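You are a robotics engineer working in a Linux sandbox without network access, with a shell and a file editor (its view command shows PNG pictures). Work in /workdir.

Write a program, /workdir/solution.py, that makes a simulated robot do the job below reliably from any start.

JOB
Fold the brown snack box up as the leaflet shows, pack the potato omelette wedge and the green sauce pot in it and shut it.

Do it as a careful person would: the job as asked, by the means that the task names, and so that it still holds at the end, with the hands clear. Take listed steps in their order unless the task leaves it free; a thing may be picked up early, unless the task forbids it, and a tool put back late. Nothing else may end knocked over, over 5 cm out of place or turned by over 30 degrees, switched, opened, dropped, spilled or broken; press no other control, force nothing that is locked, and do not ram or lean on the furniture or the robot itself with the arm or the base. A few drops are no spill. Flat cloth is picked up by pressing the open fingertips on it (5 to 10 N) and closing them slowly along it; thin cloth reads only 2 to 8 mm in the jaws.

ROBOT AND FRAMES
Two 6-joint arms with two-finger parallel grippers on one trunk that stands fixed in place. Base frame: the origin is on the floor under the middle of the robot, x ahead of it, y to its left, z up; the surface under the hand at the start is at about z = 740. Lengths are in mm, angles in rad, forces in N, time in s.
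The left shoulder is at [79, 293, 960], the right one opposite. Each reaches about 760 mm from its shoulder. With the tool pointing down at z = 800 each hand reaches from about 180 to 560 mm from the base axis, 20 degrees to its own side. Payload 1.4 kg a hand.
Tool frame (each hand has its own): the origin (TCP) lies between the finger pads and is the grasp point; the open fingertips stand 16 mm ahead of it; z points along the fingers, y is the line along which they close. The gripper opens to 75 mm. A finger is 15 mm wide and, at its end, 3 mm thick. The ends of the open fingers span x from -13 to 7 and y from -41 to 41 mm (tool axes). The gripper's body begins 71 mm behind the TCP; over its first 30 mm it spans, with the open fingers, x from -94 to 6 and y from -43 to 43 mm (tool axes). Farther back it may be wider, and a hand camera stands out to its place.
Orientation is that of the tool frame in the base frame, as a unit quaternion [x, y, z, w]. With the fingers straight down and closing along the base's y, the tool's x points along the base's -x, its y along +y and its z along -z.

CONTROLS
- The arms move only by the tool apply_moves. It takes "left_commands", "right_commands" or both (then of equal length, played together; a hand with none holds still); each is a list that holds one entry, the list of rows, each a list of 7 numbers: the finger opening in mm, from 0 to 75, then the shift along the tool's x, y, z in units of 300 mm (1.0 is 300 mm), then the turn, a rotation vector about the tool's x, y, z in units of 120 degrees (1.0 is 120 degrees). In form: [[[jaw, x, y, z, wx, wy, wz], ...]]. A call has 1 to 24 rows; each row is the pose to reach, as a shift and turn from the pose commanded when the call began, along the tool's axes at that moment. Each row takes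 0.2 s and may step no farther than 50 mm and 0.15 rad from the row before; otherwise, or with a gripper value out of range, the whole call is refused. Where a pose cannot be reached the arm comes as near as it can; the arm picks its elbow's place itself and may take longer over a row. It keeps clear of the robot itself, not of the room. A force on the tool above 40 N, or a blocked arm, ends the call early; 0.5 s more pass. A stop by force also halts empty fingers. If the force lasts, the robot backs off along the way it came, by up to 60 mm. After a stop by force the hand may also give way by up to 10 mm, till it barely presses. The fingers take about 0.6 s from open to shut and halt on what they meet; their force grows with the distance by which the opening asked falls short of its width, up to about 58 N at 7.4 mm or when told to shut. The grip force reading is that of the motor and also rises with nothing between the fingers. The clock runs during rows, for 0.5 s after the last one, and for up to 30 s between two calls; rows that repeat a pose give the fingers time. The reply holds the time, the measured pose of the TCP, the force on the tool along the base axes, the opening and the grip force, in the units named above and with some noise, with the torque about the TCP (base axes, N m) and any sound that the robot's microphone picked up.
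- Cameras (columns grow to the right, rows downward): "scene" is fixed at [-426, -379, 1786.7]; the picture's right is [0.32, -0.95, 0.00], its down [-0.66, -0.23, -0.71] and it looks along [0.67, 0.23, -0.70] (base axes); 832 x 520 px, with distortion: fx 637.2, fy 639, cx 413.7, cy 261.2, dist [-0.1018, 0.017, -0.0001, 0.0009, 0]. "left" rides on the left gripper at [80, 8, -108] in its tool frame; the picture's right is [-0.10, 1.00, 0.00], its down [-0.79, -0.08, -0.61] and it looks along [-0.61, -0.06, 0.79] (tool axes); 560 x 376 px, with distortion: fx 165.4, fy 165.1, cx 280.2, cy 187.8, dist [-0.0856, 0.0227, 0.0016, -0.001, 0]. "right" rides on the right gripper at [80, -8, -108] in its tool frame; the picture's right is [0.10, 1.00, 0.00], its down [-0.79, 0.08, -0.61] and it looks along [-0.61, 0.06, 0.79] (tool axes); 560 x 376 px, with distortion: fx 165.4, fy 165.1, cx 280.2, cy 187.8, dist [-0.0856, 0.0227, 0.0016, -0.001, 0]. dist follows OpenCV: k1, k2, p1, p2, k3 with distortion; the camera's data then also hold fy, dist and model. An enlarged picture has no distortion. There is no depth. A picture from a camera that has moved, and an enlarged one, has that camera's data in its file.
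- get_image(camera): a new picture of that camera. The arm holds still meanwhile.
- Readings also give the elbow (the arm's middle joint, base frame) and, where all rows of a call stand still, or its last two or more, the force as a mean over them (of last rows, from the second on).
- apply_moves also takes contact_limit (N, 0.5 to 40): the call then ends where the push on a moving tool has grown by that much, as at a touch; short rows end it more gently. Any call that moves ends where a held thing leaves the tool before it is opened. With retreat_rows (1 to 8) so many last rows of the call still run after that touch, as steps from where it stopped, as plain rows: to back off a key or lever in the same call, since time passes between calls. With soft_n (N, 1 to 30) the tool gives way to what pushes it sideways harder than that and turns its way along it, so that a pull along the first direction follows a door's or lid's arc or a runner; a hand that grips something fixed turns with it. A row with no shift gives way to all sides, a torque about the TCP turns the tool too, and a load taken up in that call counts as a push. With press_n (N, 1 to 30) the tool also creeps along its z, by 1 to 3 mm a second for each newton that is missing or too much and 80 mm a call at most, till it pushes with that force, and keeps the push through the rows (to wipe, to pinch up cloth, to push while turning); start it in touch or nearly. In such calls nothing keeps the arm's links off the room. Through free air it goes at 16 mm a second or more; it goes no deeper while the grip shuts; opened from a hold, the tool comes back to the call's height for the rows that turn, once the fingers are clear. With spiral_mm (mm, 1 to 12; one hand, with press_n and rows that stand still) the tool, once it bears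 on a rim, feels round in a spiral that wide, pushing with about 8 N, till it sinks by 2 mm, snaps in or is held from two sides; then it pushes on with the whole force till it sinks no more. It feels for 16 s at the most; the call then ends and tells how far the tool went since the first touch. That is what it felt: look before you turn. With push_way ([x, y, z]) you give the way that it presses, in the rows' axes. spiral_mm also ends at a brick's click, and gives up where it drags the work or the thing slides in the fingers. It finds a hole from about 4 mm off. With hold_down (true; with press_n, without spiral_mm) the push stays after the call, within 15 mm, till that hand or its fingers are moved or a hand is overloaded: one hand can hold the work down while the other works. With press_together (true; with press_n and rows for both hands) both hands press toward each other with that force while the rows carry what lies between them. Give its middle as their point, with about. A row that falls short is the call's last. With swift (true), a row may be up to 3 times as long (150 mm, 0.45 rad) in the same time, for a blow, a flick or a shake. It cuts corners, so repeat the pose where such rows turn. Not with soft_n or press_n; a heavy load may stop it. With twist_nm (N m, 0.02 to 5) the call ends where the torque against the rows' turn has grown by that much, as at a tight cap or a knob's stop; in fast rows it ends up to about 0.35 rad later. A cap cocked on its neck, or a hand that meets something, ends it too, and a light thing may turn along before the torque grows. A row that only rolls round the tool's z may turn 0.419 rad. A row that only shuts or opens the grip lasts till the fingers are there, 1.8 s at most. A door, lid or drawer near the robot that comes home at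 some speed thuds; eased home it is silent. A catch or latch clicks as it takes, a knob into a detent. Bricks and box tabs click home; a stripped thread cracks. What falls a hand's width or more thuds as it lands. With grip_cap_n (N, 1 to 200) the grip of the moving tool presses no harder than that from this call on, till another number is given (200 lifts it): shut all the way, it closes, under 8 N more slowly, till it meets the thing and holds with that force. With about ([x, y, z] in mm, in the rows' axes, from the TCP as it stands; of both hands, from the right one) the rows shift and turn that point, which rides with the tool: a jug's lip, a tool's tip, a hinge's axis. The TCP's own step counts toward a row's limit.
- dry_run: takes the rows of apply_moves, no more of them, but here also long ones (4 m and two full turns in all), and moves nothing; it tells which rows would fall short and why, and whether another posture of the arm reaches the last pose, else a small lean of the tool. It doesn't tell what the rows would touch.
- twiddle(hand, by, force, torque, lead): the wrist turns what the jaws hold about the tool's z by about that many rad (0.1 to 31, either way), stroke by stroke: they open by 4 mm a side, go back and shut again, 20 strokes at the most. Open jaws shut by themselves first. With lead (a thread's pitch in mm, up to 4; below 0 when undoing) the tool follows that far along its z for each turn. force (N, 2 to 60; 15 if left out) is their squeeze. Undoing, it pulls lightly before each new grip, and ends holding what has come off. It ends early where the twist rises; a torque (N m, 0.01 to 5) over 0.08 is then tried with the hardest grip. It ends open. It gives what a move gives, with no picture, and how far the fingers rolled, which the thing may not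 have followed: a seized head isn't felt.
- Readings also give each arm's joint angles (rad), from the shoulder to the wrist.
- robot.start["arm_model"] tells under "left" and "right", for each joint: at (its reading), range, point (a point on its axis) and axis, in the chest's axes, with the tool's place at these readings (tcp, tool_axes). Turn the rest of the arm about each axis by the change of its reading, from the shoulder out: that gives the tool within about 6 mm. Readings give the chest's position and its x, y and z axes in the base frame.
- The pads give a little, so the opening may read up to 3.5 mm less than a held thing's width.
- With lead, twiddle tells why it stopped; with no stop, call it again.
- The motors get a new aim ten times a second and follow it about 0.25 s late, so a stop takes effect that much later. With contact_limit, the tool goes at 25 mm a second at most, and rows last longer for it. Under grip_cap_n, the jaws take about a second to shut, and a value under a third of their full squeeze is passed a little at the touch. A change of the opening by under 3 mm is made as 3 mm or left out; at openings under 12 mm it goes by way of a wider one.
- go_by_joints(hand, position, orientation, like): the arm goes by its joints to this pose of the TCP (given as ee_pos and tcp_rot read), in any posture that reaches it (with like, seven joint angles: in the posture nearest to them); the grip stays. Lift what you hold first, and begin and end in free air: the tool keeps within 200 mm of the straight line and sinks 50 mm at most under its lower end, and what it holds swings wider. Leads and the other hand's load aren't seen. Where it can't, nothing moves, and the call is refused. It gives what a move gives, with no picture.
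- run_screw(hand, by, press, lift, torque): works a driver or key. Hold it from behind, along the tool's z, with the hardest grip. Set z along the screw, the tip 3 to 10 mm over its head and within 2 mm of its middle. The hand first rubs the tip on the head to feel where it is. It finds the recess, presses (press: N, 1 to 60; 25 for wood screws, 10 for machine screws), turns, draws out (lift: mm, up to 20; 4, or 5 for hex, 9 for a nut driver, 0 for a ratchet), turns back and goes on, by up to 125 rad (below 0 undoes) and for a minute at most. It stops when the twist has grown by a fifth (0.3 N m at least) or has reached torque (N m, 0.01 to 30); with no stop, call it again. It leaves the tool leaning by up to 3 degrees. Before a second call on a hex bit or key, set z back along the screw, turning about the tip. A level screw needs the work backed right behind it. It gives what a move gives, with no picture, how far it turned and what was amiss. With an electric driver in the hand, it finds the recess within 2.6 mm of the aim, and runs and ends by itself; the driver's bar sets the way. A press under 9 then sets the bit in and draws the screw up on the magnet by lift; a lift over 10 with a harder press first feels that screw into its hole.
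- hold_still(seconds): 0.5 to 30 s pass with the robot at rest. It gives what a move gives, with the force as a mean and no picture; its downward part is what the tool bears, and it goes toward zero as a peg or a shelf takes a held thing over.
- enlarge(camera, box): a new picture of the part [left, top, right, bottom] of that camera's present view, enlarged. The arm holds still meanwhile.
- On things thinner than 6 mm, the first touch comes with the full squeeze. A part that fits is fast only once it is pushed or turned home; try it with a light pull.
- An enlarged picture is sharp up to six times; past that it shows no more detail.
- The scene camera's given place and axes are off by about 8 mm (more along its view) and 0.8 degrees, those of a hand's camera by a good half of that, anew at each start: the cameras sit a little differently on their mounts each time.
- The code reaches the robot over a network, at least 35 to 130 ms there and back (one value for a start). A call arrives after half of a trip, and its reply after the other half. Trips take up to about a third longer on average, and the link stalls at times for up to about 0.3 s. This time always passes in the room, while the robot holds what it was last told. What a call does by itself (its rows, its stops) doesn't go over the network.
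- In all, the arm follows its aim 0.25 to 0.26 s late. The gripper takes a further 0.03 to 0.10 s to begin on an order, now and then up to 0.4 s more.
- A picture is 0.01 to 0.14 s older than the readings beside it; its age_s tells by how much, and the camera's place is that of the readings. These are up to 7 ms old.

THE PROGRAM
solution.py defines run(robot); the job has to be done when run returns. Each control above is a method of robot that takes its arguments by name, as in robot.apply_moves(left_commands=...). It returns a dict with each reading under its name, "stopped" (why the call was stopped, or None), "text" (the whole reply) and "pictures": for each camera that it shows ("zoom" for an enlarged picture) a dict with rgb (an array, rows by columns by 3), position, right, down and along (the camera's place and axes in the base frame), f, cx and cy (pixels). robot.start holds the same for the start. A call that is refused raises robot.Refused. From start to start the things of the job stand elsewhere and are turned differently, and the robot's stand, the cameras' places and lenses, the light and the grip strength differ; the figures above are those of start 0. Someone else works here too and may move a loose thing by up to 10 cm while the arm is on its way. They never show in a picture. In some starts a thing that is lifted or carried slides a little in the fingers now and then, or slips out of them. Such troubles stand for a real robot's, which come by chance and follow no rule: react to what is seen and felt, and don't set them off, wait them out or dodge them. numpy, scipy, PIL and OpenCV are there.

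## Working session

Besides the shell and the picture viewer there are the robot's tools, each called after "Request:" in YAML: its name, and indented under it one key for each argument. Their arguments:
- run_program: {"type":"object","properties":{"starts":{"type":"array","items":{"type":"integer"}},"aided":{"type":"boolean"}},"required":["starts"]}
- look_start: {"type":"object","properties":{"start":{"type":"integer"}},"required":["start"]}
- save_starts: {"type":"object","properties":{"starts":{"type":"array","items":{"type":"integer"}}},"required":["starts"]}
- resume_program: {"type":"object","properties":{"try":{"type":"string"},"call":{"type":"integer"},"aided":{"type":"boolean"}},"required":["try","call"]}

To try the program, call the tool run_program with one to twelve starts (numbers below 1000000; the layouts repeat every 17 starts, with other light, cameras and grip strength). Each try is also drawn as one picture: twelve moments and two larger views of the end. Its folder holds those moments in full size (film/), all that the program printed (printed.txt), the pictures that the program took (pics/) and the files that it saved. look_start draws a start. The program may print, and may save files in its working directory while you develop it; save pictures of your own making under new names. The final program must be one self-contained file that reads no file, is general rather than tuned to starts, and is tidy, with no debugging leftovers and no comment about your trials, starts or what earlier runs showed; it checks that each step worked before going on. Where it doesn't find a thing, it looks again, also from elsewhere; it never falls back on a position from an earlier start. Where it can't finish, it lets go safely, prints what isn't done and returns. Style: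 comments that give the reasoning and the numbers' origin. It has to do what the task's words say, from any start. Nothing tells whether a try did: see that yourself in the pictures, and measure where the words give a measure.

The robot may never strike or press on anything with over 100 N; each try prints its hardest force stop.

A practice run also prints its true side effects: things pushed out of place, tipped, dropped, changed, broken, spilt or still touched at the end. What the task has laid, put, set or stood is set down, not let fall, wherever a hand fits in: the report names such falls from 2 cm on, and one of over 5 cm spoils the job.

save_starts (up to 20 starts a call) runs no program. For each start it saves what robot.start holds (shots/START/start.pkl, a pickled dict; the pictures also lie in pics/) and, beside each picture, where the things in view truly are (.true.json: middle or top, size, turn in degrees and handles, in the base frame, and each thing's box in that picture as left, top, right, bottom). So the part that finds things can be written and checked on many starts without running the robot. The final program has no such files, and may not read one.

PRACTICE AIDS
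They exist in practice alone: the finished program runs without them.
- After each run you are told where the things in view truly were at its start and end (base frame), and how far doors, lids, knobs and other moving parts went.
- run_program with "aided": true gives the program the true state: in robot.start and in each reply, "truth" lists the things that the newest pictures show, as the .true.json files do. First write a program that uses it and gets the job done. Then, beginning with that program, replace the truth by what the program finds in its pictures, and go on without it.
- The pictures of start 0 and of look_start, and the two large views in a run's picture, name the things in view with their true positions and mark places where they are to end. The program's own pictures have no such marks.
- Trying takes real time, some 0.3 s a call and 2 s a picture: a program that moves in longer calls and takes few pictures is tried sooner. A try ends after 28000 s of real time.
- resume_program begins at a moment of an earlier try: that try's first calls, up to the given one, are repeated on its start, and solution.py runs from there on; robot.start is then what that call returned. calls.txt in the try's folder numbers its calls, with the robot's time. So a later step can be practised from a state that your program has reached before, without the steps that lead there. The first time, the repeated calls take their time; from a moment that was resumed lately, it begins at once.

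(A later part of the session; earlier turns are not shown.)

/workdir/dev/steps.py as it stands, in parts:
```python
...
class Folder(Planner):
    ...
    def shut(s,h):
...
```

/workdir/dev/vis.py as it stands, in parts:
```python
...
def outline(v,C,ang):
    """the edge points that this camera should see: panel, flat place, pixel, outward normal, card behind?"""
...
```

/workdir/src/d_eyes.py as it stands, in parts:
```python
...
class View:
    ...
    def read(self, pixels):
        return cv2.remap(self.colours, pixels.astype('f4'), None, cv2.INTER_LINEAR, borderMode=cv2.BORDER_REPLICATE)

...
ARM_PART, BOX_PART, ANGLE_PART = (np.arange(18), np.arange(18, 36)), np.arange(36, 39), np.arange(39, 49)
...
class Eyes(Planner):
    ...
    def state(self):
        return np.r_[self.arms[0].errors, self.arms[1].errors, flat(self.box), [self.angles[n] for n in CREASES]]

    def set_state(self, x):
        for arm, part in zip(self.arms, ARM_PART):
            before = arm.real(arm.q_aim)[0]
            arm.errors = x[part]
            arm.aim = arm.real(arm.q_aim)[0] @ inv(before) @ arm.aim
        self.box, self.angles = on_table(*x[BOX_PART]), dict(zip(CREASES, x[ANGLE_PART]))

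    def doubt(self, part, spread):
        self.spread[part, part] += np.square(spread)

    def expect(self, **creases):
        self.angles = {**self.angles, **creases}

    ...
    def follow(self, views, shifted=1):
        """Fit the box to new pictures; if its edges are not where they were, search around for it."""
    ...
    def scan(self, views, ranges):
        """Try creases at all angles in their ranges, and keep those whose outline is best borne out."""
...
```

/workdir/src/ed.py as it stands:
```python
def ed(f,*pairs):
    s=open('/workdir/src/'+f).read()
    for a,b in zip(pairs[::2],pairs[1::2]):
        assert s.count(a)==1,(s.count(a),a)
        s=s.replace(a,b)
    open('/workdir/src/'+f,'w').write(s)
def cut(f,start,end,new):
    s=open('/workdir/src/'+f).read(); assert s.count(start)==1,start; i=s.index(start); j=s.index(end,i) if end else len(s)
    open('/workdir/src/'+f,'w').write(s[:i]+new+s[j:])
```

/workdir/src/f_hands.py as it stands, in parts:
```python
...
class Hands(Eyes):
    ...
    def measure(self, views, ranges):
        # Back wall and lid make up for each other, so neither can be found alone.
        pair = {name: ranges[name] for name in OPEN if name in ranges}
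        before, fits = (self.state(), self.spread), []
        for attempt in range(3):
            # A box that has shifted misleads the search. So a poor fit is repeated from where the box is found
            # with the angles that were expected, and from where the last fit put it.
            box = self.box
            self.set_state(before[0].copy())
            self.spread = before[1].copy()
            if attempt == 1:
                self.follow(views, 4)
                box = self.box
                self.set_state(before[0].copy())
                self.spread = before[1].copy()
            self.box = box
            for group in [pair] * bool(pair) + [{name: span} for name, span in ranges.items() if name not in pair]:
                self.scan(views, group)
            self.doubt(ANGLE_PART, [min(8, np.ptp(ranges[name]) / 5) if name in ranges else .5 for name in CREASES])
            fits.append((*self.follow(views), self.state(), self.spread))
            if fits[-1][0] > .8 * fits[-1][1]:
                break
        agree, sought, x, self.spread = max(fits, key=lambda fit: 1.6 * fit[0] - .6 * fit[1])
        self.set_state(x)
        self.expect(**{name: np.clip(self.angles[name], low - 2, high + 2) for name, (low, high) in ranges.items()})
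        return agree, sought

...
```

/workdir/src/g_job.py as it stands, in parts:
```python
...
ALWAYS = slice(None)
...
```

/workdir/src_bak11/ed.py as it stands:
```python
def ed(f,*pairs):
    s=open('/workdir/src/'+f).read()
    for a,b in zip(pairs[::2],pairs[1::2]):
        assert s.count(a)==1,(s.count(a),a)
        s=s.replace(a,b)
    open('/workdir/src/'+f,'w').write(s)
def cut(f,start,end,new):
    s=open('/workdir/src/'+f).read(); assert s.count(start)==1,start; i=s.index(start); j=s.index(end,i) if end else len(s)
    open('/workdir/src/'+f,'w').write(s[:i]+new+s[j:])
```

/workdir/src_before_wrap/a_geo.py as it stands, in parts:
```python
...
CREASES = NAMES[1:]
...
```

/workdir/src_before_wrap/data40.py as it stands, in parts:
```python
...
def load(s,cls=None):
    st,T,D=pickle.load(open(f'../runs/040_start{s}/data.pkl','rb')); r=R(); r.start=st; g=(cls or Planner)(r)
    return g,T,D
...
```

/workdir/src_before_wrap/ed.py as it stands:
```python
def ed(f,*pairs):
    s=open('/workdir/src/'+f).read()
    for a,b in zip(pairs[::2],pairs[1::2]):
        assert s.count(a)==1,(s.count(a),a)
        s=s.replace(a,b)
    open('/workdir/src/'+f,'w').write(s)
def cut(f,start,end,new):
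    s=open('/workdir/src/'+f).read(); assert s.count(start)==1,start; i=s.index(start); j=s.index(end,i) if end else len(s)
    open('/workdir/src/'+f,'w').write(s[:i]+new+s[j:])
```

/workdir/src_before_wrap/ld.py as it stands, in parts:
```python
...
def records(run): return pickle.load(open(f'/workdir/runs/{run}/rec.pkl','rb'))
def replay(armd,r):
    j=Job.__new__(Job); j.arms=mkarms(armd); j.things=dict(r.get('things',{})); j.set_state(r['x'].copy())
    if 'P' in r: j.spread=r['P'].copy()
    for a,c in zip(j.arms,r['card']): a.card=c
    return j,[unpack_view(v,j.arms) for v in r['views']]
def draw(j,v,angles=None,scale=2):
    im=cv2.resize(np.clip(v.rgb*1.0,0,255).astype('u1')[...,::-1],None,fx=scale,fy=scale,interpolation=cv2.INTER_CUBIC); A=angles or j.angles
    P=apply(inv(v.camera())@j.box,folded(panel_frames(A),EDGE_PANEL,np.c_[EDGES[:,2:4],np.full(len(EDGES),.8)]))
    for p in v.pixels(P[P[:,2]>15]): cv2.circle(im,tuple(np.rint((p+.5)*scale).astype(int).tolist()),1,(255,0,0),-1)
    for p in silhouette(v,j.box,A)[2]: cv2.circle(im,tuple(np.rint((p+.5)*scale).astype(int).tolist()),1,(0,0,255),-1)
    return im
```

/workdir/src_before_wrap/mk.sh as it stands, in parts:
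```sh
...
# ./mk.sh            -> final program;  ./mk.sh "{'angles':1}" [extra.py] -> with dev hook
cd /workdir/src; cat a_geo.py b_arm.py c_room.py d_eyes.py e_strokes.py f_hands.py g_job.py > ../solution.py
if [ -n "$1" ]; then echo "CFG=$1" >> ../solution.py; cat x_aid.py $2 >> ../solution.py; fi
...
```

```bash
cd /workdir; ./lg 081_start159 412 486 210; grep -n "def corner_leads" -B2 -A95 src/e_strokes.py | sed -n 1,130p
```

```text
 413 see [] 6 1213/1441 [396.2 -61.4 -19 ] [403 -62 -19] {'top': '88/84'} 
 413 wedge 0.57 [656 112 -57] (array([668., 122., 752]), -63)
== 413 t998 pack wedge | wall+=92 wall-=90 ear+=90 ear-=90 front=93 top=88 inner=92 back=91 lid=-28 flap=94
 415 wedge 0.75 [663.5 115 -63 ] (array([668., 122., 752]), -63)
 416 take_up l [218 237 46] err [3 1 4] jaw 75 | [403 -62 -19]
 417 wedge 0.77 [663.5 115 -63 ] (array([668., 122., 752]), -63)
 418 take_up l [212 238 7] err [-2 1 -1] jaw 75 | [403 -62 -19]
 419 take_up l [213 237 6] err [-2 1 -3] jaw 53 | [403 -62 -19]
 420 close_softly l [214 236 7] err [-0 -0 -1] jaw 51 | [403 -62 -19]
 421 close_softly l [214 236 7] err [-1 -0 -1] jaw 48 | [403 -62 -19]
 422 close_softly l [214 236 7] err [-1 -0 -2] jaw 50 | [403 -62 -19]
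 423 close_softly l [214 236 7] err [-1 -0 -2] jaw 46.9/0.5 | [403 -62 -19]
 424 close_softly l [214 236 6] err [-0 -0 -2] jaw 49 | [403 -62 -19]
 425 close_softly l [214 236 6] err [-0 -0 -2] jaw 45.9/0.8 | [403 -62 -19]
 426 close_softly l [214 236 6] err [-0 -1 -2] jaw 48 | [403 -62 -19]
 427 close_softly l [214 236 6] err [-0 -1 -2] jaw 45.2/2.1 | [403 -62 -19]
 428 close_softly l [214 235 6] err [-0 -1 -2] jaw 47 | [403 -62 -19]
 ! 429 stopped in row 4 (left hand): the held thing left the tool; the commanded pose is now the measured one
 430 close_softly l [214 235 6] err [-0 -1 -2] jaw 44.9/3.0 | [403 -62 -19]
 431 take_up l [210 234 16] err [-5 -2 -11] jaw 44.9/3.2 | [403 -62 -19]
 432 take_up l [211 236 95] err [-4 0 -13] jaw 44.9/2.7 | [403 -62 -19]
 435 see [] 1 64/91 [396.2 -62.2 -19.3] [403 -62 -19] 
 436 set_down l [27 -41 31] err [-1 -1 1] jaw 44.9/2.8 | [403 -62 -19]
 437 set_down l [28 -50 22] err [0 -10 13] jaw 44.9/3.5 | back=89 [403 -62 -19]
 438 release_load l [27 -47 15] err [-1 -6 6] jaw 55 | [403 -62 -19]
 439 release_load l [26 -42 107] err [-2 -1 -2] jaw 55 | [403 -62 -19]
 442 see [] 1 96/128 [397.4 -59.1 -18.9] [403 -62 -19] 
 442 wedge 0.62 [436.4 -78.6 -129 ] (array([435., -79., 779]), -131)
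== 442 t1049 lower_lid | wall+=92 wall-=90 ear+=90 ear-=90 front=93 top=88 inner=92 back=91 lid=-28 flap=94
 plan left room 30 cpu 0 z[-0 -0.7 -0.7]x[-0.9 -0.3 0.4] z[0.5 0.7 -0.6]x[-0.9 0.4 -0.3]
 444 see [] 1 136/165 [395.3 -60.3 -19.1] [403 -62 -19] 
 445 lower_lid l [-1 63 50] err [-1 -0 -0] jaw 0.0/44.3 | [402 -65 -17]
 448 see [] 1 109/201 [397.4 -61.8 -17.7] [402 -65 -17] 
 449 lower_lid r [-5 -94 148] err [-5 -1 -7] jaw 29.0/0.6 | lid=-24 flap=136 [404 -65 -16]
 451 lower_lid r [-8 -14 130] err [-8 -18 -6] jaw 29.4/0.5 | back=91 lid=24 flap=142 [404 -65 -16]
 452 lower_lid r [-28 12 183] err [-1 -0 1] jaw 29 | flap=105 [397 -64 -23]
 453 lower_lid l [-0 103 68] err [-0 0 -2] jaw 0.0/44.5 | [397 -64 -23]
 459 see ['back', 'lid', 'flap'] 2 367/463 [390.9 -62.3 -22.3] [397 -64 -23] {'front': '94/90'} 
 459 see ['back', 'lid', 'flap'] 2 266/423 [390.3 -62.4 -22.7] [397 -64 -23] {'lid': '30/25', 'flap': '95/105'} 
 459 see ['back', 'lid', 'flap'] 2 349/440 [390.4 -62.2 -23 ] [397 -64 -23] {'lid': '29/25'} 
 459 see ['back', 'lid', 'flap'] 2 356/440 [390.2 -62.2 -23 ] [397 -64 -23] 
== 459 t1085 tuck_flap | wall+=92 wall-=90 ear+=90 ear-=90 front=94 top=88 inner=92 back=89 lid=28 flap=103
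 plan left room 48 cpu 0 z[0.5 0.1 -0.9]x[-0.9 0.1 -0.5]
 462 see [] 1 158/222 [391 -59.3 -22.3] [397 -64 -23] 
 463 tuck_flap l [0 -9 145] err [0 2 2] jaw 25 | back=89 flap=134 [404 -54 -25]
 464 tuck_flap l [1 33 78] err [1 2 2] jaw 24.8/0.9 | back=91 lid=72 flap=145 [404 -54 -25]
 465 tuck_flap l [-0 39 86] err [-0 1 -3] jaw 50 | lid=71 flap=138 [404 -53 -25]
 466 tuck_flap l [-24 66 115] err [-1 2 -3] jaw 50 | [404 -53 -25]
 470 see ['back', 'lid'] 2 367/415 [395.9 -53.2 -25.2] [404 -53 -25] {'flap': '103/138'} 
== 470 t1121 press_lid | wall+=92 wall-=90 ear+=90 ear-=90 front=93 top=88 inner=92 back=92 lid=71 flap=103
 plan right room 19 cpu 0 z[0 0 -1]x[-1 0 0]
 473 see [] 1 162/218 [396.7 -49 -25.2] [404 -53 -25] {'flap': '103/138'} 
 474 press_lid r [-1 27 101] err [-1 1 1] jaw 0.0/42.4 | [404 -53 -25]
 475 press_lid r [-1 32 61] err [-1 1 1] jaw 0.0/42.9 | lid=89 flap=168 [404 -53 -25]
 476 press_lid r [-3 24 56] err [-2 -5 -5] jaw 0.0/43.0 | lid=92 flap=172 [400 -58 -24]
 477 press_lid r [-3 24 55] err [-2 -6 -6] jaw 0.0/42.5 | [400 -58 -24]
 478 let_up r [-5 22 60] err [-1 -2 -3] jaw 0.0/42.7 | [400 -58 -24]
 479 withdraw r [-3 23 140] err [1 -0 -3] jaw 0.0/42.4 | [400 -58 -24]
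 485 see ['back', 'lid'] 2 307/395 [394.9 -53.5 -23.9] [400 -58 -24] {'flap': '103/172'} 
 485 see ['back', 'lid'] 2 328/399 [393.5 -56.7 -23.9] [400 -58 -24] {'flap': '103/172'} 
 485 see ['back', 'lid'] 2 311/389 [394.6 -54.1 -23.8] [400 -58 -24] {'flap': '103/172'} 
 485 see ['back', 'lid'] 2 311/394 [394.7 -53.8 -23.8] [400 -58 -24] {'flap': '103/172'} 
== 485 t1152 None | wall+=91 wall-=90 ear+=90 ear-=90 front=92 top=87 inner=92 back=88 lid=92 flap=103
 486 let_go r [-49 16 124] err [0 2 2] jaw 0.0/42.5 | [400 -58 -24]
293-
294-
295:def corner_leads(angles):
296-    """Fingers astride the flap's crease lead it forward until the back wall stands and the lid slopes by 33 degrees."""
297-    states = [{**angles, 'back': min(total - angles['lid'], 91), 'lid': max(total - 91, angles['lid']), 'flap': 120}
298-              for total in np.linspace(slope(angles), 124, 6)]
299-    options = [(x, *spots, side, sideways) for x in (0, -20, 20) for spots in ((26, 30), (23, 32))
300-               for side in (1, -1) for sideways in (0, 15, -15, 30, -30)]
301-    T = np.array([[corner_pose(state, *option)[0] for option in options] for state in states])
302-    costs = [abs(x) / 8 + (26 - on_lid) + abs(sideways) / 10 for x, on_lid, _, _, sideways in options]
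303-    return Strokes([T[0] @ pose(-55 * UP), *T, T[-1] @ pose(-55 * UP)], 29, [angles, *states, states[-1]],
304-                   ('lid', 'flap'), costs)
305-
306-
307-def corner_path(angles, *option):
308-    """Squeeze the flap's crease to 130 degrees and lead it down until its edge is 20 mm below the front wall's top."""
309-    states = [{**angles, 'lid': lid, 'flap': 130} for lid in np.linspace(angles['lid'], 166 - angles['back'], 7)]
310-    T, jaws, across = zip(*(corner_pose(state, *option) for state in states))
311-    astride = shift(T[0], (25 - jaws[0] / 2) * across[0])
312-    # The front fingertip lets the flap swing forward and does not sink meanwhile, since the wall is just below it.
313-    free = shift(T[-1], (jaws[0] - 50) / 2 * across[-1] + [0, 16, 4])
314-    tucked = {**states[-1], 'flap': angles['flap']}
315-    return ([astride @ pose(-50 * UP), astride, *T, free, free @ pose(-45 * UP)], [62, 62, *jaws, 50, 50],
316-            [angles, angles, *states, tucked, tucked])
317-
318-
319-def corner_pinches(angles):
320-    """With the rear fingertip farther from the crease the hand leans less at the end, but its grip is less even."""
321-    options = [(x, *spots, side, sideways) for x in (0, -25, 25) for spots in ((26, 26), (29, 25), (32, 24))
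322-               for side in (1, -1) for sideways in (0, 15, -15, 30, -30)]
323-    paths, jaws, states = zip(*(corner_path(angles, *option) for option in options))
324-    costs = [abs(x) / 12 + abs(on_lid - 29) / 2 + abs(sideways) / 10 for x, on_lid, _, _, sideways in options]
325-    return Strokes(np.swapaxes(paths, 0, 1), jaws[0], states[0], ('lid', 'flap') + FRONT_WALL, costs, options)
326-
327-
328-def grasps(name):
329-    """Hand poses in a thing's frame, with the fingertips 4 mm above its underside; and the cost of each.
330-
331-    Between its converging sides the wedge would be squeezed out like a pip. So one pad lies on a side and
332-    the other on the opposite corner: both then push along one line.
333-    """
334-    lines = [(np.zeros(3), roll, 0) for roll in range(0, 360, 15)]
335-    if name == 'wedge':
336-        lines = [(FOOTPRINT[name][side] + turn(z=19 * side + skew) @ [0, 23 * side, 0], 19 * side + skew + roll,
337-                  abs(skew)) for side in (1, -1) for roll in (0, 180) for skew in (0, 7, -7)]
338-    poses, costs = [], []
339-    for middle, roll, cost in lines:
340-        # The pads' middle, 3 mm off the tool's axis, crosses that line just under the top, so that
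341-        # leaning fingers reach well past it.
342-        R = level([roll], (0, 15, 28, 36, 44, 50))
343-        spot = middle + (HEIGHT[name] - 3) * UP + 3 * R[:, :, 0]
344-        poses.append(pose(spot - R[:, :, 2] * ((spot[:, 2] - 4 - lowest(R)) / R[:, 2, 2])[:, None], R))
345-        costs.append(cost + .05 * lean(R))
346-    return np.concatenate(poses), np.concatenate(costs)
347-
348-
349-def rakes(name, place, way, angles):
350-    """Shut fingertips dip 7 mm behind a thing and draw it along; with the camera to one side they reach farthest."""
351-    line = place[:3, 3] - np.outer(np.arange(60), unit(way))
352-    depth = footprint_distance(name, place, line)
353-    edge, leans = np.argmax(depth > 0), np.array([25, 36, 46, 52, 57, 61] * 2)
354-    outward = turn(z=math.degrees(math.atan2(-way[1], -way[0])))
355-    R = np.array([outward @ turn(y=-a) @ pointing(90 if k < 6 else -90) for k, a in enumerate(leans)])
356-    T = above(line[edge] - np.outer(7 * np.tan(np.radians(leans)) + 3, unit(way)), R, HEIGHT[name] - 7)
357-    # A side that is met at a slant lets the thing slip away sideways.
358-    slant = 1 - (depth[edge + 5] - depth[edge]) / 5
359-    return Strokes([shift(T, 50 * UP), T, shift(T, way), shift(T, way + 50 * UP)], 0, [angles] * 4,
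360-                   cost=.1 * leans + 40 * slant)
```

```bash
cd /workdir; cat pm.py; cat src/vw.py src/ld.py; python pm.py 081_start159 430 443; for r in runs/081_start*/ runs/073_start*/; do echo -n "$r "; grep -a ' wedge [0-9]' $r/log.txt | tail -1 | cut -c1-90; done
```

```text
# python pm.py RUN from to : montage of the program's pictures between these calls
import sys,os,cv2,numpy as np
run='/workdir/runs/'+sys.argv[1]; a,b=map(int,sys.argv[2:4]); cols=int(sys.argv[4]) if len(sys.argv)>4 else 3
calls=[l.split() for l in open(run+'/calls.txt') if 'get_image' in l]
pics=sorted([p for p in os.listdir(run+'/pics') if p.endswith('png') and not p.startswith('000')],key=lambda p:int(p.split('_')[0]))
print(len(calls),len(pics)); ims=[]
for c,p in zip(calls,pics):
    if a<=int(c[0])<=b:
        im=cv2.imread(run+'/pics/'+p); cv2.putText(im,f'call {c[0]} {c[1]}s {p}',(4,18),0,.6,(0,0,255),2); ims.append(im)
while len(ims)%cols: ims.append(ims[0]*0)
cv2.imwrite('/workdir/v.png',np.vstack([np.hstack(ims[i:i+cols]) for i in range(0,len(ims),cols)]))
# python vw.py run... : overlay of the wedge's fit on its close pictures
exec(open('/workdir/src/ld.py').read())
ims=[]
for run in sys.argv[1:]:
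  armd,R=records(run)
  for r in R:
    if r.get('thing')=='wedge' and len(r['views'])==1 and len(r['args'])==3 and r['args'][1]==120:
        j,V=replay(armd,r); v=V[0]; sc=j.find_thing('wedge',V,*r['args']); K=2.5
        im=cv2.resize(v.rgb[...,::-1],None,fx=K,fy=K,interpolation=cv2.INTER_CUBIC)
        px=lambda P:((v.pixels(apply(inv(v.camera()),P))+.5)*K)
        if 'wedge' in j.things:
            for z in (0,24): cv2.polylines(im,[np.rint(px(apply(j.things['wedge'],FOOTPRINT['wedge']+z*UP))).astype('i4')],True,(255,0,0) if z else (0,0,255),1)
        c=px(np.array([r['args'][0]],float))[0].astype(int); x0=int(np.clip(c[0]-130,0,im.shape[1]-260)); y0=int(np.clip(c[1]-75,0,im.shape[0]-220))
        o=im[y0:y0+220,x0:x0+260].copy(); cv2.putText(o,f'{run[:3]}_{run[9:]}:{r["n"]} {sc:.2f}',(4,14),0,.5,(255,0,255),1); ims.append(o)
while len(ims)%6: ims.append(ims[0]*0)
cv2.imwrite('/workdir/v.png',np.vstack([np.hstack(ims[i:i+6]) for i in range(0,len(ims),6)]))
# offline access to a run's states and records
import sys,pickle,time,glob
for f in ('a_geo','b_arm','c_room','d_eyes','e_strokes','f_hands','g_job'): exec(compile(open(f'/workdir/src/{f}.py').read(),f+'.py','exec'))
np.set_printoptions(precision=2,suppress=True,linewidth=200)
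def mkarms(ds):
    arms=[Arm.__new__(Arm) for _ in HANDS]
    for a,x in zip(arms,ds): a.__dict__.update(x)
    return arms
def unpack_view(d,arms):
    v=View.__new__(View); v.__dict__.update(d); v.arm=arms[d['arm']=='right']; v.rgb=cv2.imdecode(d['png'],1); v.colours=colours_of(v.rgb); return v
def state(run,n):
    d=pickle.load(open(f'/workdir/runs/{run}/state{n}.pkl','rb')); j=Job.__new__(Job); arms=mkarms(d['arms'])
    j.__dict__.update(d,arms=arms,overview=[unpack_view(v,arms) for v in d['overview']]); [setattr(v.arm,'view',v) for v in j.overview]; return j
def records(run): return pickle.load(open(f'/workdir/runs/{run}/rec.pkl','rb'))
def replay(armd,r):
    j=Job.__new__(Job); j.arms=mkarms(armd); j.things=dict(r.get('things',{})); j.set_state(r['x'].copy())
    if 'P' in r: j.spread=r['P'].copy()
    for a,c in zip(j.arms,r['card']): a.card=c
    return j,[unpack_view(v,j.arms) for v in r['views']]
def draw(j,v,angles=None,scale=2):
    im=cv2.resize(np.clip(v.rgb*1.0,0,255).astype('u1')[...,::-1],None,fx=scale,fy=scale,interpolation=cv2.INTER_CUBIC); A=angles or j.angles
    P=apply(inv(v.camera())@j.box,folded(panel_frames(A),EDGE_PANEL,np.c_[EDGES[:,2:4],np.full(len(EDGES),.8)]))
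    for p in v.pixels(P[P[:,2]>15]): cv2.circle(im,tuple(np.rint((p+.5)*scale).astype(int).tolist()),1,(255,0,0),-1)
    for p in silhouette(v,j.box,A)[2]: cv2.circle(im,tuple(np.rint((p+.5)*scale).astype(int).tolist()),1,(0,0,255),-1)
    return im
113 113
runs/081_start119/   466 wedge 0.73 [ 396.1  -32.9 -168. ] (array([410., -31., 754.]), -170)
runs/081_start124/   370 wedge 0.68 [ 419.8  -71.8 -165. ] (array([425., -72., 754.]), -169)
runs/081_start125/   415 wedge 0.72 [ 370.1  -56.3 -156. ] (array([386., -55., 754.]), -156)
runs/081_start129/   400 wedge 0.73 [ 414.3 -106.9    9. ] (array([ 424., -109.,  754.]), 9)
runs/081_start136/   479 wedge 0.63 [341.  -27.7 -51. ] (array([343., -22., 754.]), -50)
runs/081_start142/   500 wedge 0.59 [ 436.1  -79.6 -129. ] (array([435., -83., 779.]), -130)
runs/081_start153/   426 wedge 0.73 [401.6 -50.4 105. ] (array([410., -57., 754.]), 101)
runs/081_start159/   442 wedge 0.62 [ 436.4  -78.6 -129. ] (array([435., -79., 779.]), -131)
runs/073_start85/   423 wedge 0.68 [401.8 -54.1 102. ] (array([409., -60., 754.]), 102)
runs/073_start86/   427 wedge 0.70 [424.5  -2.1 -36. ] (array([429.,   5., 754.]), -34)
runs/073_start87/   583 wedge 0.77 [ 519.7 -130.4  -57. ] (array([ 517., -119.,  754.]), -57)
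runs/073_start88/   386 wedge 0.68 [403.3 -48.6  99. ] (array([395., -52., 754.]), 98)
runs/073_start90/   340 wedge 0.71 [ 420.7  -63.9 -168. ] (array([427., -64., 754.]), -169)
runs/073_start91/   411 wedge 0.75 [ 363.5  -90.1 -153. ] (array([377., -90., 754.]), -155)
runs/073_start94/   465 wedge 0.75 [367.2  -2.  -54. ] (array([358.,   8., 754.]), -52)
runs/073_start96/   425 wedge 0.61 [410.3 -85.2   9. ] (array([420., -87., 754.]), 8)
runs/073_start97/   404 wedge 0.66 [288.6   5.4  87. ] (array([287.,  -3., 754.]), 87)
runs/073_start98/   406 wedge 0.78 [426.4 -25.1 -51. ] (array([428., -16., 754.]), -50)
```

View /workdir/v.png

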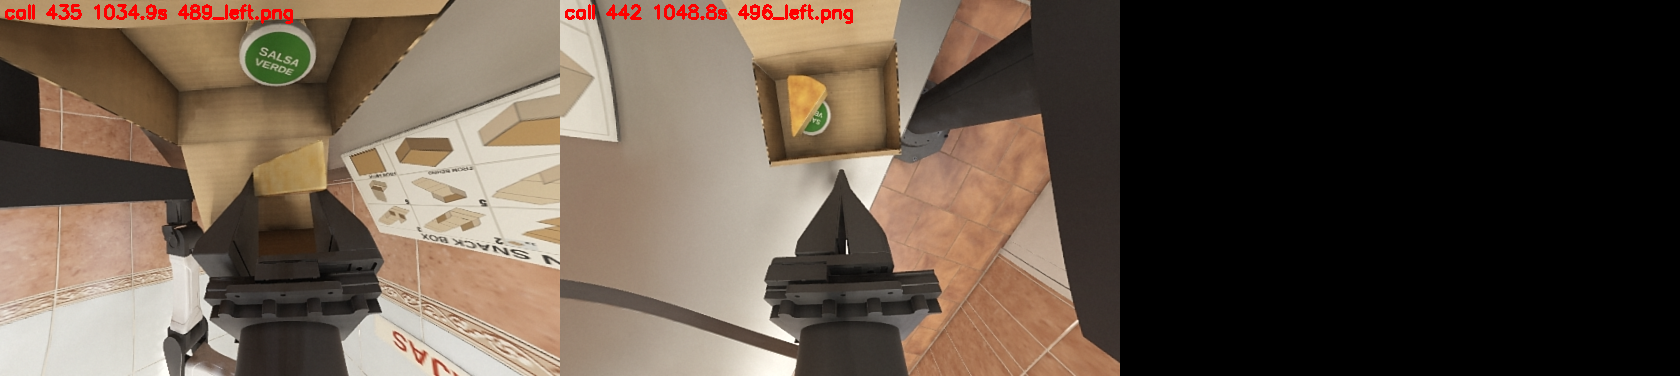

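```bash
cd /workdir/src
grep -n "FOOTPRINT =" -B3 -A6 a_geo.py; cat > t5.py <<'E'
exec(open('/workdir/src/ld.py').read())
run,n=sys.argv[1],int(sys.argv[2])
armd,R=records(run); r=[r for r in R if r['n']==n and 'ranges' in r][0]
j,V=replay(armd,r); print(j.measure(V,r['ranges']),{k:round(j.angles[k]) for k in r['ranges']},{k:round(r['A'][k]) for k in r['ranges']})
A={**j.angles,**r['A']}
ims=[draw(j,v,scale=1.5) for v in V]; ims2=[draw(j,v,A,scale=1.5) for v in V]
cv2.imwrite('/workdir/v.png',np.vstack([np.hstack(ims),np.hstack(ims2)]))
E
python t5.py 081_start129 418; sed -n '/def scan/,$p' d_eyes.py; sed -n '/def telling/,/^    def [a-z]*(/p' d_eyes.py | head -40
```

```text
157-# Footprints in each thing's own frame. The pot is 54 across its lid; the wedge is a sector of
158-# radius 75 and 38 degrees whose origin is its centre of weight, 47 from the point.
159-HEIGHT = {'pot': 25, 'wedge': 24}
160:FOOTPRINT = {
161-    'pot': np.array([(27 * cosd(a), 27 * sind(a), 0) for a in range(0, 360, 20)]),
162-    'wedge': np.array([(-47, 0, 0)] + [(75 * cosd(a) - 47, 75 * sind(a), 0) for a in (-19, -9, 0, 9, 19)]),
163-}
164-
165-
166-def panel_frames(angles):
(np.int64(296), np.int64(448)) {'back': 89, 'lid': 53, 'flap': 99} {'back': 91, 'lid': 23, 'flap': 105}
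    def scan(self, views, ranges):
        """Try creases at all angles in their ranges, and keep those whose outline is best borne out."""
        def support(guess):
            total = 0
            for view in views:
                _, _, pixels, normals = silhouette(view, self.box, {**self.angles, **guess})
                if len(pixels):
                    offsets, found = find_edges(view, pixels, normals, 5)
                    total += (found * 1.6 / (1 + (offsets / 3) ** 2) - .6).sum()
            return total - .02 * sum(abs(angle - self.angles[name]) for name, angle in guess.items())

        grid = itertools.product(*(np.arange(low, high + 1, 4.0) for low, high in ranges.values()))
        self.angles.update(max((dict(zip(ranges, angles)) for angles in grid), key=support))
    def telling(self, view, names):
        """The information (per square degree) that the silhouette in a view would give on these creases.

        The box's place in the picture counts as unknown to 2 mm, and ten neighbouring points as one.
        """
        panels, blank, pixels, normals = silhouette(view, self.box, self.angles)
        count, to_camera = len(names), inv(view.camera()) @ self.box
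        if len(panels) < 8:
            return np.zeros((count, count))
        frames = panel_frames(self.angles)
        P, above_it = (apply(to_camera, folded(frames, panels, blank + z * UP)) for z in (0, 1))
        # Edge-on, a panel shows only its dark flutes; and near points jump too far in the picture to be traced.
        use = view.within(pixels, 20) & (norm(P) > 165) & (abs(((above_it - P) * unit(P)).sum(1)) > .25)
        moved = [folded(panel_frames({**self.angles, name: self.angles[name] + 1}), panels, blank) for name in names]
        moved += [folded(frames, panels, blank) + way for way in np.eye(3)]
        J = ((view.pixels(apply(to_camera, moved)) - pixels) * normals).sum(-1)[:, use]
        spread = np.linalg.inv(J @ J.T / 10 + np.diag([1e-4] * count + [.25] * 3))
        return np.linalg.inv(spread[:count, :count])

    def find_blank(self, views):
        # Each camera has its own colour cast, so all colours are taken relative to the card's. The blank
        # covers about a fifth of the table in front of the robot and is the yellowest large thing there.
        for arm in self.arms:
            samples = [view.sample(table_grid((450, 0), 280, 8)) for view in views if view.arm is arm]
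            colours = np.concatenate([colours[seen] for colours, seen in samples])
            ranks = np.argsort(colours[:, 0])[int(.87 * len(colours)):int(.95 * len(colours))]
            arm.card = np.median(colours[ranks], 0)
        pattern = outline_pattern(list(OUTLINES.values()), 0, 0, 8)
        self.box, score = match(views, by_colour(like_card), pattern, (400, -80), 320, 8, range(0, 360, 5))
        return score

    def find_leaflet(self, views):
        """By its three rows of three drawings; w is the height along the leaning sheet."""
        drawings = np.add.outer((-135, 0, 133), (-16, -8, 0, 8, 16)).ravel()
        gaps = np.add.outer((-200, -68, 66, 198), (-6, 6)).ravel()
        pattern = [(u, .452 * w + dy, .892 * w, weight) for w in (50, 140, 222) for dy in (-5, 5)
                   for columns, weight in ((drawings, 1), (gaps, -1)) for u in columns]
        pattern = np.array(pattern + [(u, .452 * w, .892 * w, -1) for w in (7, 98, 275) for u in drawings])
        leaflet, score = match(views, by_colour(like_drawing), pattern, (620, -200), 420, 7, range(-200, 20, 3))
        self.leaflet = leaflet if score > FOUND else None
```

View /workdir/v.png

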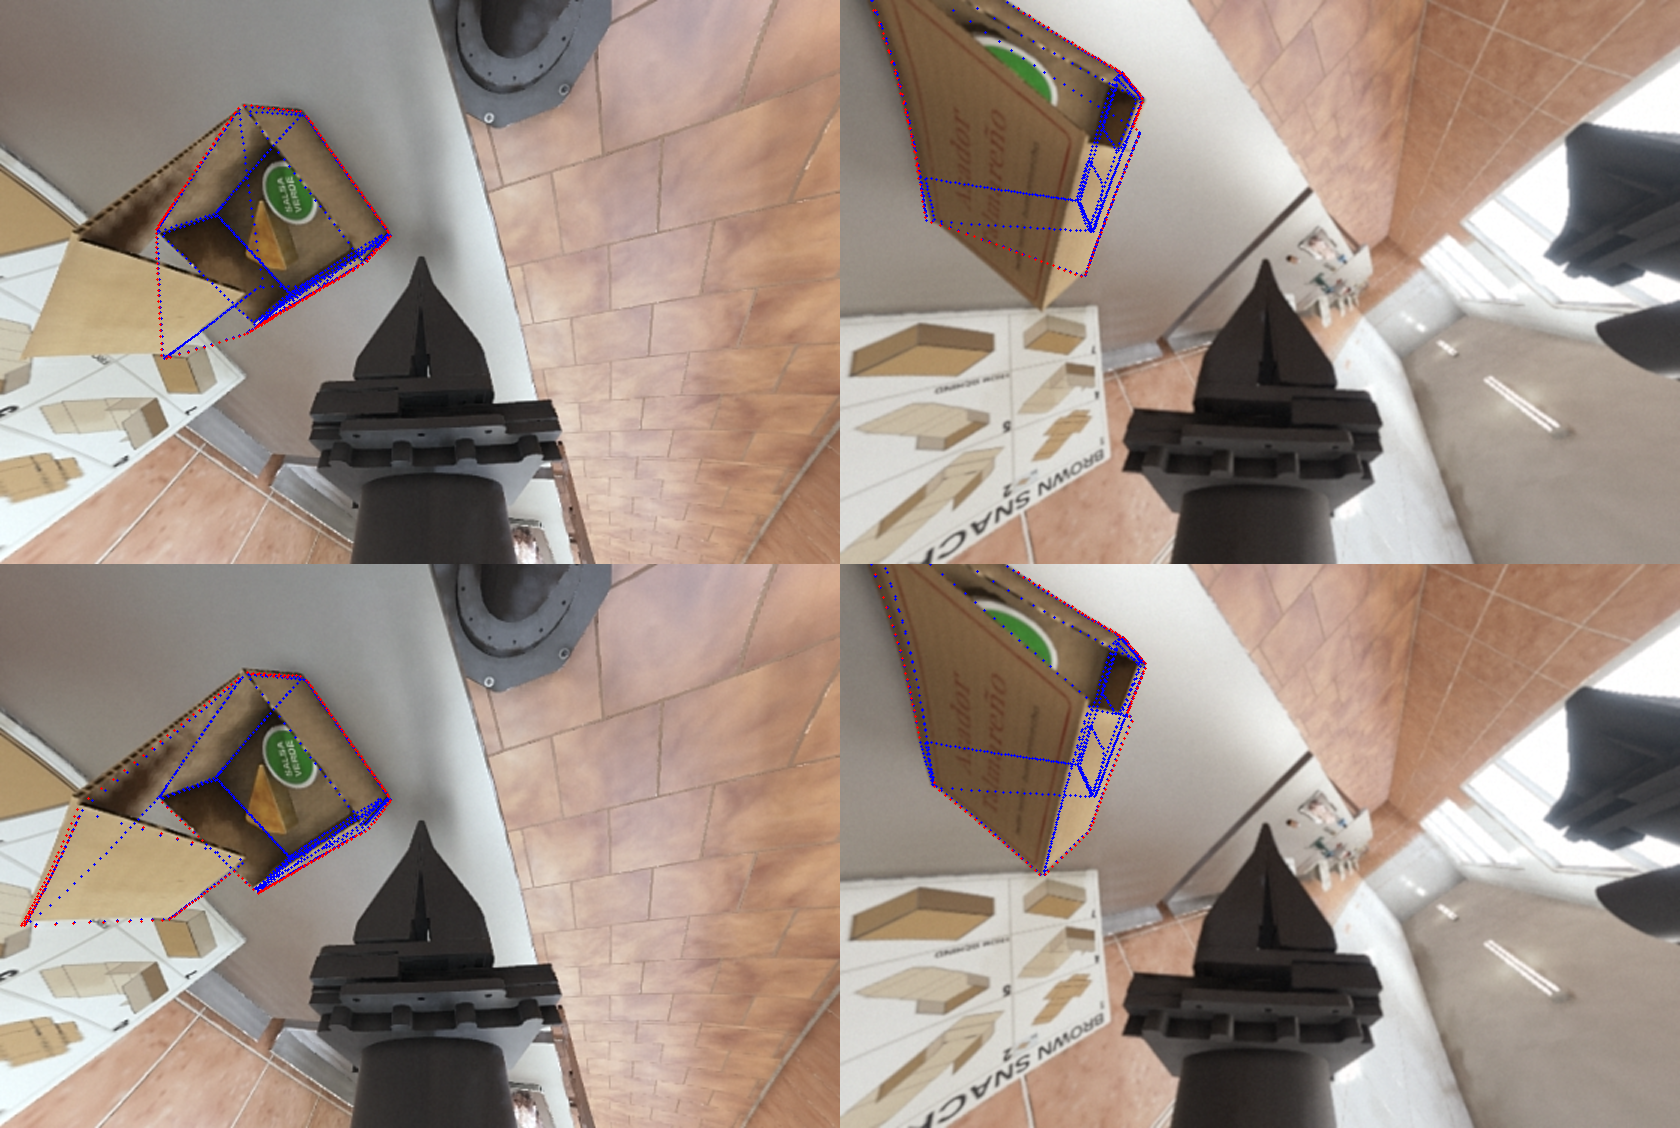

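```bash
cd /workdir/src; cat ev.py; sed -n '/^def silhouette/,/^class /p' d_eyes.py; sed -n '/    def fit/,/    def telling/p' d_eyes.py; grep -n "def like_card" -B1 -A8 d_eyes.py; grep -n "def box_pattern" -A14 d_eyes.py
```

```text
from ld import *
for run in sorted(sum([glob.glob(f'/workdir/runs/{r}_*') for r in sys.argv[1:]],[])):
    run=run.split('/')[-1]; armd,R=records(run); best={}
    for r in R:
        if r.get('ranges') and len(r['views'])<3 and (r['n'] not in best or r['r'][0]*1.6-r['r'][1]*.6>best[r['n']]['r'][0]*1.6-best[r['n']]['r'][1]*.6): best[r['n']]=r
    for r in best.values():
        if r['r'][0]>.8*r['r'][1] or 'lid' not in r['ranges']: continue
        j,V=replay(armd,{**r,'x':r['after']}); old={n:j.angles[n]-r['A'][n] for n in r['ranges'] if n in r['A']}
        j,V=replay(armd,r); t=time.time(); q=j.measure(V,r['ranges'])
        e=max(abs(j.angles[n]-r['A'][n]) for n in old)
        if max(e,*map(abs,old.values()))>5.5 or q[0]<.55*q[1]: print(run[-2:],r['n'],r['step'],'%d/%d'%tuple(r['r']),'>%d/%d'%tuple(q),*[f"{n}{r['A'][n]:.0f}:{e:+.0f}>{j.angles[n]-r['A'][n]:+.0f}" for n,e in old.items()],'%.0fs'%(time.time()-t),flush=True)
def silhouette(view, box, angles):
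    """The edge points with no card before or behind them: panel, place on the blank, pixel, outward normal."""
    frames, to_camera = panel_frames(angles), inv(view.camera()) @ box
    eye, R = inv(to_camera)[:3, 3], np.array(list(frames.values()))[EDGE_PANEL, :3, :3]
    blank = np.c_[EDGES[:, 2:4], np.full(len(EDGES), CARD / 2)]
    P, along, face = folded(frames, EDGE_PANEL, blank), (R[..., :2] @ EDGES[:, 4:, None])[..., 0], R[..., 2]
    outward, side, reach = np.cross(along, face), unit(np.cross(along, P - eye)), norm(P - eye)
    facing = (side * outward).sum(1)
    side *= np.sign(facing)[:, None]
    blank[:, 2] += np.sign((side * face).sum(1)) * CARD / 2  # of the card's two faces, the one that shows outermost
    local = apply(to_camera, folded(frames, EDGE_PANEL, blank))
    pixels = view.pixels(local)
    normals = unit((view.pixels(local + along @ to_camera[:3, :3].T) - pixels)[:, ::-1] * [1, -1])
    normals *= np.sign(((view.pixels(local + side @ to_camera[:3, :3].T) - pixels) * normals).sum(1))[:, None]
    bend = np.abs([99] + [angles[name] for name in CREASES])[EDGE_CREASE]
    use = np.flatnonzero((local[:, 2] > 15) & view.within(pixels, 4) & (abs(facing) > .1) & (bend > 25))
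    beyond = P[use] + side[use] * np.maximum(2.5, 3 * reach[use] / view.focal[0])[:, None]
    hits = panel_hits(frames, eye, np.r_[beyond, P[use] + side[use] * 1.2]).min(0).reshape(2, -1)
    use = use[np.isinf(hits).all(0) & view.unhidden(apply(box, P[use]))]
    return EDGE_PANEL[use], blank[use], pixels[use], normals[use]


def find_edges(view, pixels, normals, reach):
    """Search along each normal for the step from card to something less yellow: its offset, and if found."""
    steps = np.arange(-reach - 4, reach + 5.0)
    line = pixels[:, None] + steps[:, None] * normals[:, None]
    C = sum(view.read(line + k * normals[:, None, ::-1] * [1, -1]) for k in range(-2, 3)) / 5 - view.arm.card
    inner, outer = (C[:, :-8] + C[:, 1:-7] + C[:, 2:-6]) / 3, (C[:, 6:-2] + C[:, 7:-1] + C[:, 8:]) / 3
    drop = inner[..., 0] - outer[..., 0]
    # The table is 0.1 less yellow than the card; the robot's black parts are told by their darkness.
    good = (drop > .045) & (abs(inner[..., 0] - .03) < .1)
    good &= (inner[..., 2] > -1.2) & (outer[..., 2] > inner[..., 2] - .9)
    strength = good * view.within(line[:, 4:-4]) * np.minimum(drop, .2) * (1 - .4 * (steps[4:-4] / reach) ** 2)
    rows, peak = np.arange(len(C)), strength.argmax(1)
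    # Sub-pixel place: how much of the window around the peak has the card's colour.
    contrast = (inner - outer)[rows, peak] * [1, 2, 0]
    profile = (C[rows[:, None], peak[:, None] + np.arange(9)] * contrast[:, None]).sum(-1)
    low, high = profile[:, 7:].mean(1, keepdims=True), profile[:, :2].mean(1, keepdims=True)
    share = np.clip((profile[:, 1:8] - low) / (high - low + 1e-9), -.2, 1.2)
    return steps[4:-4][peak] + share.sum(1) - 3.5, strength[rows, peak] > 0


# The filter's state: both arms' errors, the box's x, y and yaw, and the creases' angles.
ARM_PART, BOX_PART, ANGLE_PART = (np.arange(18), np.arange(18, 36)), np.arange(36, 39), np.arange(39, 49)
FOUND = .3  # a pattern scores 0.5 to 0.9 on its thing and up to about 0.2 elsewhere
JITTER = np.array([.3] * 3 + [.0012] * 3)  # what the arm model misses at each picture: mm and rad


class Eyes(Planner):
    def fit(self, view, reaches=(14, 8, 4, 3)):
        """One iterated Kalman update from the box's silhouette; gives the edges that agree and those looked for."""
        start, x = np.r_[self.state(), np.zeros(6)], np.r_[self.state(), np.zeros(6)]
        prior = np.diag(np.r_[np.zeros(49), JITTER ** -2.0])
        prior[:49, :49] = np.linalg.inv(self.spread)
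        own = ARM_PART[view.arm is self.arms[1]]

        def camera(x):
            return small(x[49:]) @ inv(view.camera(x[own])) @ on_table(*x[BOX_PART])

        def points(x):
            return folded(panel_frames(dict(zip(CREASES, x[ANGLE_PART]))), panels, blank)

        def misses(to_camera, P):
            return ((view.pixels(apply(to_camera, P)) - seen) * normals).sum(1)

        for reach in reaches:
            angles = dict(zip(CREASES, x[ANGLE_PART]))
            panels, blank, pixels, normals = silhouette(view, view.camera() @ camera(x), angles)
            sought = len(panels)
            if sought < 8:
                return 0, sought
            offsets, found = find_edges(view, pixels, normals, reach)
            panels, blank, normals = panels[found], blank[found], normals[found]
            seen, to_camera, P = pixels[found] + offsets[found, None] * normals, camera(x), points(x)
            miss, J = misses(to_camera, P), np.zeros((len(P), len(x)))
            for k in np.r_[own, 36:55]:
                moved = x + 1e-5 * (np.arange(len(x)) == k)
                changed = misses(to_camera, points(moved)) if k in ANGLE_PART else misses(camera(moved), P)
                J[:, k] = (changed - miss) / 1e-5
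            step = np.zeros(len(x))
            for scale in reach / 2 / 1.5 ** np.arange(4) + .2:
                # An edge point is good to about 1 px; those far beyond the shrinking scale lose their say.
                weight = 1 / (1 + ((miss + J @ step) / scale) ** 2) ** 2
                information = J.T @ (J * weight[:, None]) + prior
                step = -np.linalg.solve(information, J.T @ (weight * miss) + prior @ (x - start))
            x += step
        self.set_state(x[:49])
        self.spread = np.linalg.inv(information)[:49, :49]
        return (abs(miss + J @ step) < 1.2).sum(), sought

    def telling(self, view, names):
71-# Each of these turns yellowness and redness, relative to the card's, into 1 for yes and -1 for no.
72:def like_card(yellow, red, light):
73-    return 1.8 - np.maximum(abs(yellow) / .03, abs(red) / .05)
74-
75-
76-def like_drawing(yellow, red, light):
77-    return (yellow + .06) / .025
78-
79-
80-def like_floor(yellow, red, light):
148:def box_pattern(angles):
149-    """Points all over the panels, at heights rounded to 20 mm."""
150-    points, frames = [], panel_frames(angles)
151-    for name, corners in OUTLINES.items():
152-        grid = np.meshgrid(*(np.arange(low + 4, high, 10) for low, high in zip(corners.min(0), corners.max(0))), [0])
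153-        points.append(apply(frames[name], np.stack(grid, -1).reshape(-1, 3)))
154-    x, y, z = np.concatenate(points).T
155-    return np.c_[x, y, 20 * np.round(z / 20), np.ones(len(x))]
156-
157-
158-# ------------------------------------------------------------------ the box's edges in a picture
159-
160-def edge_points(spacing=5):
161-    """Points along all outlines: panel, the crease that they lie on (0 for a cut edge), x, y, direction."""
162-    points = []
```

```bash
cd /workdir/src; cat > ev2.py <<'E'
# replay of all measures: python ev2.py out part nparts runs...
from ld import *
import os
if os.environ.get('PATCH'): exec(open(os.environ['PATCH']).read())
out=[]; part,parts=int(sys.argv[2]),int(sys.argv[3])
for run in sorted(sum([glob.glob(f'/workdir/runs/{r}_*') for r in sys.argv[4:]],[]))[part::parts]:
    run=run.split('/')[-1]
    try: armd,R=records(run)
    except Exception: continue
    first={}
    for r in R:
        if r.get('ranges') and len(r['views'])<3 and r['A']: first.setdefault(r['n'],r)
    for r in first.values():
        if os.environ.get('LID') and 'lid' not in r['ranges']: continue
        j,V=replay(armd,r); t=time.time()
        if 'tweak' in globals(): tweak(j,r)
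        q=j.measure(V,r['ranges']); e={n:j.angles[n]-r['A'][n] for n in r['ranges'] if n in r['A']}
        out.append((run,r['n'],r['step'],q,e,{n:r['A'][n] for n in e},time.time()-t))
pickle.dump(out,open(sys.argv[1],'wb'))
E
cat > ev3.py <<'E'
import sys,pickle,collections,numpy as np
O=sum([pickle.load(open(f,'rb')) for f in sys.argv[1:]],[]); by=collections.defaultdict(list)
for o in O:
    e=dict(o[4])
    if 'back' in e and 'lid' in e: e['lid']+=e['back']
    by[o[2].split()[0]].append((o[3][0]/max(o[3][1],1),max(abs(v)/(2 if n in('flap','ear+','ear-') else 1) for n,v in e.items()),o[-1]))
    if by[o[2].split()[0]][-1][1]>6: print(o[0][:3],o[0][9:],o[1],o[2],'%d/%d'%tuple(o[3]),*[f'{n}{o[5][n]:.0f}{v:+.0f}' for n,v in o[4].items()])
for k,v in by.items():
    v=np.array(v); print(k,len(v),'share',np.percentile(v[:,0],[0,10,50]).round(2),'err',np.percentile(v[:,1],[50,90,100]).round(1),'cpu %.1f'%v[:,2].mean())
E
export OMP_NUM_THREADS=1 LID=1; (python ev2.py /tmp/e0.pkl 0 2 081 073 067 063 &  python ev2.py /tmp/e1.pkl 1 2 081 073 067 063; wait); python ev3.py /tmp/e0.pkl /tmp/e1.pkl
```

```text
063 58 445 press_lid 451/502 back91-0 lid90-6
073 87 613 tuck_flap 430/506 back91-1 lid68+9
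073 97 443 press_lid 375/426 back91-1 lid90-6
063 57 314 raise_lid 176/348 back58+9 lid12-14 flap96+7
063 57 405 lower_lid 378/502 back91-2 lid24+11 flap104+0
067 72 465 lower_lid 382/467 back91-3 lid23+14 flap104+6
081 129 304 raise_lid 105/297 back60+2 lid9+9 flap95+0
081 129 418 lower_lid 296/448 back91-2 lid23+30 flap105-6
081 129 429 tuck_flap 183/486 back91-6 lid88-62
raise_lid 87 share [0.35 0.58 0.8 ] err [ 1.1  2.3 10.6] cpu 6.1
lower_lid 29 share [0.66 0.73 0.81] err [ 1.5  4.9 27.9] cpu 6.2
tuck_flap 29 share [0.38 0.8  0.88] err [ 1.   2.1 68.3] cpu 1.0
press_lid 36 share [0.74 0.81 0.87] err [3.5 4.8 6.5] cpu 0.5
```

```bash
cd /workdir/src; python - <<'E'
from ed import *
ed('f_hands.py','''        for attempt in range(3):
            # A box that has shifted misleads the search. So a poor fit is repeated from where the box is found
            # with the angles that were expected, and from where the last fit put it.
            box = self.box
            self.set_state(before[0].copy())
            self.spread = before[1].copy()
            if attempt == 1:
                self.follow(views, 4)
                box = self.box
                self.set_state(before[0].copy())
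                self.spread = before[1].copy()
            self.box = box
            for group in [pair] * bool(pair) + [{name: span} for name, span in ranges.items() if name not in pair]:
                self.scan(views, group)
            self.doubt(ANGLE_PART, [min(8, np.ptp(ranges[name]) / 5) if name in ranges else .5 for name in CREASES])
            fits.append((*self.follow(views), self.state(), self.spread))
''','''        for scanning in (True, False, True, True):
            # A box that has shifted misleads the scan. So a poor fit is repeated from the angles that were expected,
            # and then scanned again from where the last fit put the box.
            box = self.box
            self.set_state(before[0].copy())
            self.spread = before[1].copy()
            if scanning:
                self.box = box
                for group in [pair] * bool(pair) + [{name: ranges[name]} for name in ranges if name not in pair]:
                    self.scan(views, group)
            self.doubt(ANGLE_PART, [min(8, np.ptp(ranges[name]) / 5) if name in ranges else .5 for name in CREASES])
            fits.append((*self.follow(views, 1 if scanning else 4), self.state(), self.spread))
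''')
E
cat > p1.py <<'E'
def tweak(j,r):
    if r['step']=='lower_lid': j.expect(lid=25,flap=104); r['ranges']={**r['ranges'],'lid':(-44,40)}
E
export OMP_NUM_THREADS=1 LID=1 PATCH=p1.py; (python ev2.py /tmp/e0.pkl 0 2 081 073 067 063 &  python ev2.py /tmp/e1.pkl 1 2 081 073 067 063; wait); python ev3.py /tmp/e0.pkl /tmp/e1.pkl
```

```text
063 58 445 press_lid 451/502 back91-0 lid90-6
073 87 613 tuck_flap 430/506 back91-1 lid68+9
073 97 431 tuck_flap 233/316 back91+2 lid73-9
073 97 443 press_lid 375/426 back91-1 lid90-6
063 57 314 raise_lid 176/348 back58+9 lid12-14 flap96+7
081 129 304 raise_lid 142/359 back60+22 lid9-21 flap95+15
081 129 429 tuck_flap 183/486 back91-6 lid88-62
raise_lid 87 share [0.39 0.57 0.8 ] err [ 1.1  2.3 22.5] cpu 6.4
lower_lid 29 share [0.7  0.74 0.81] err [1.5 3.  4.7] cpu 4.3
tuck_flap 29 share [0.38 0.77 0.89] err [ 1.   3.3 68.3] cpu 1.0
press_lid 36 share [0.74 0.81 0.87] err [3.5 4.9 6.5] cpu 0.5
```

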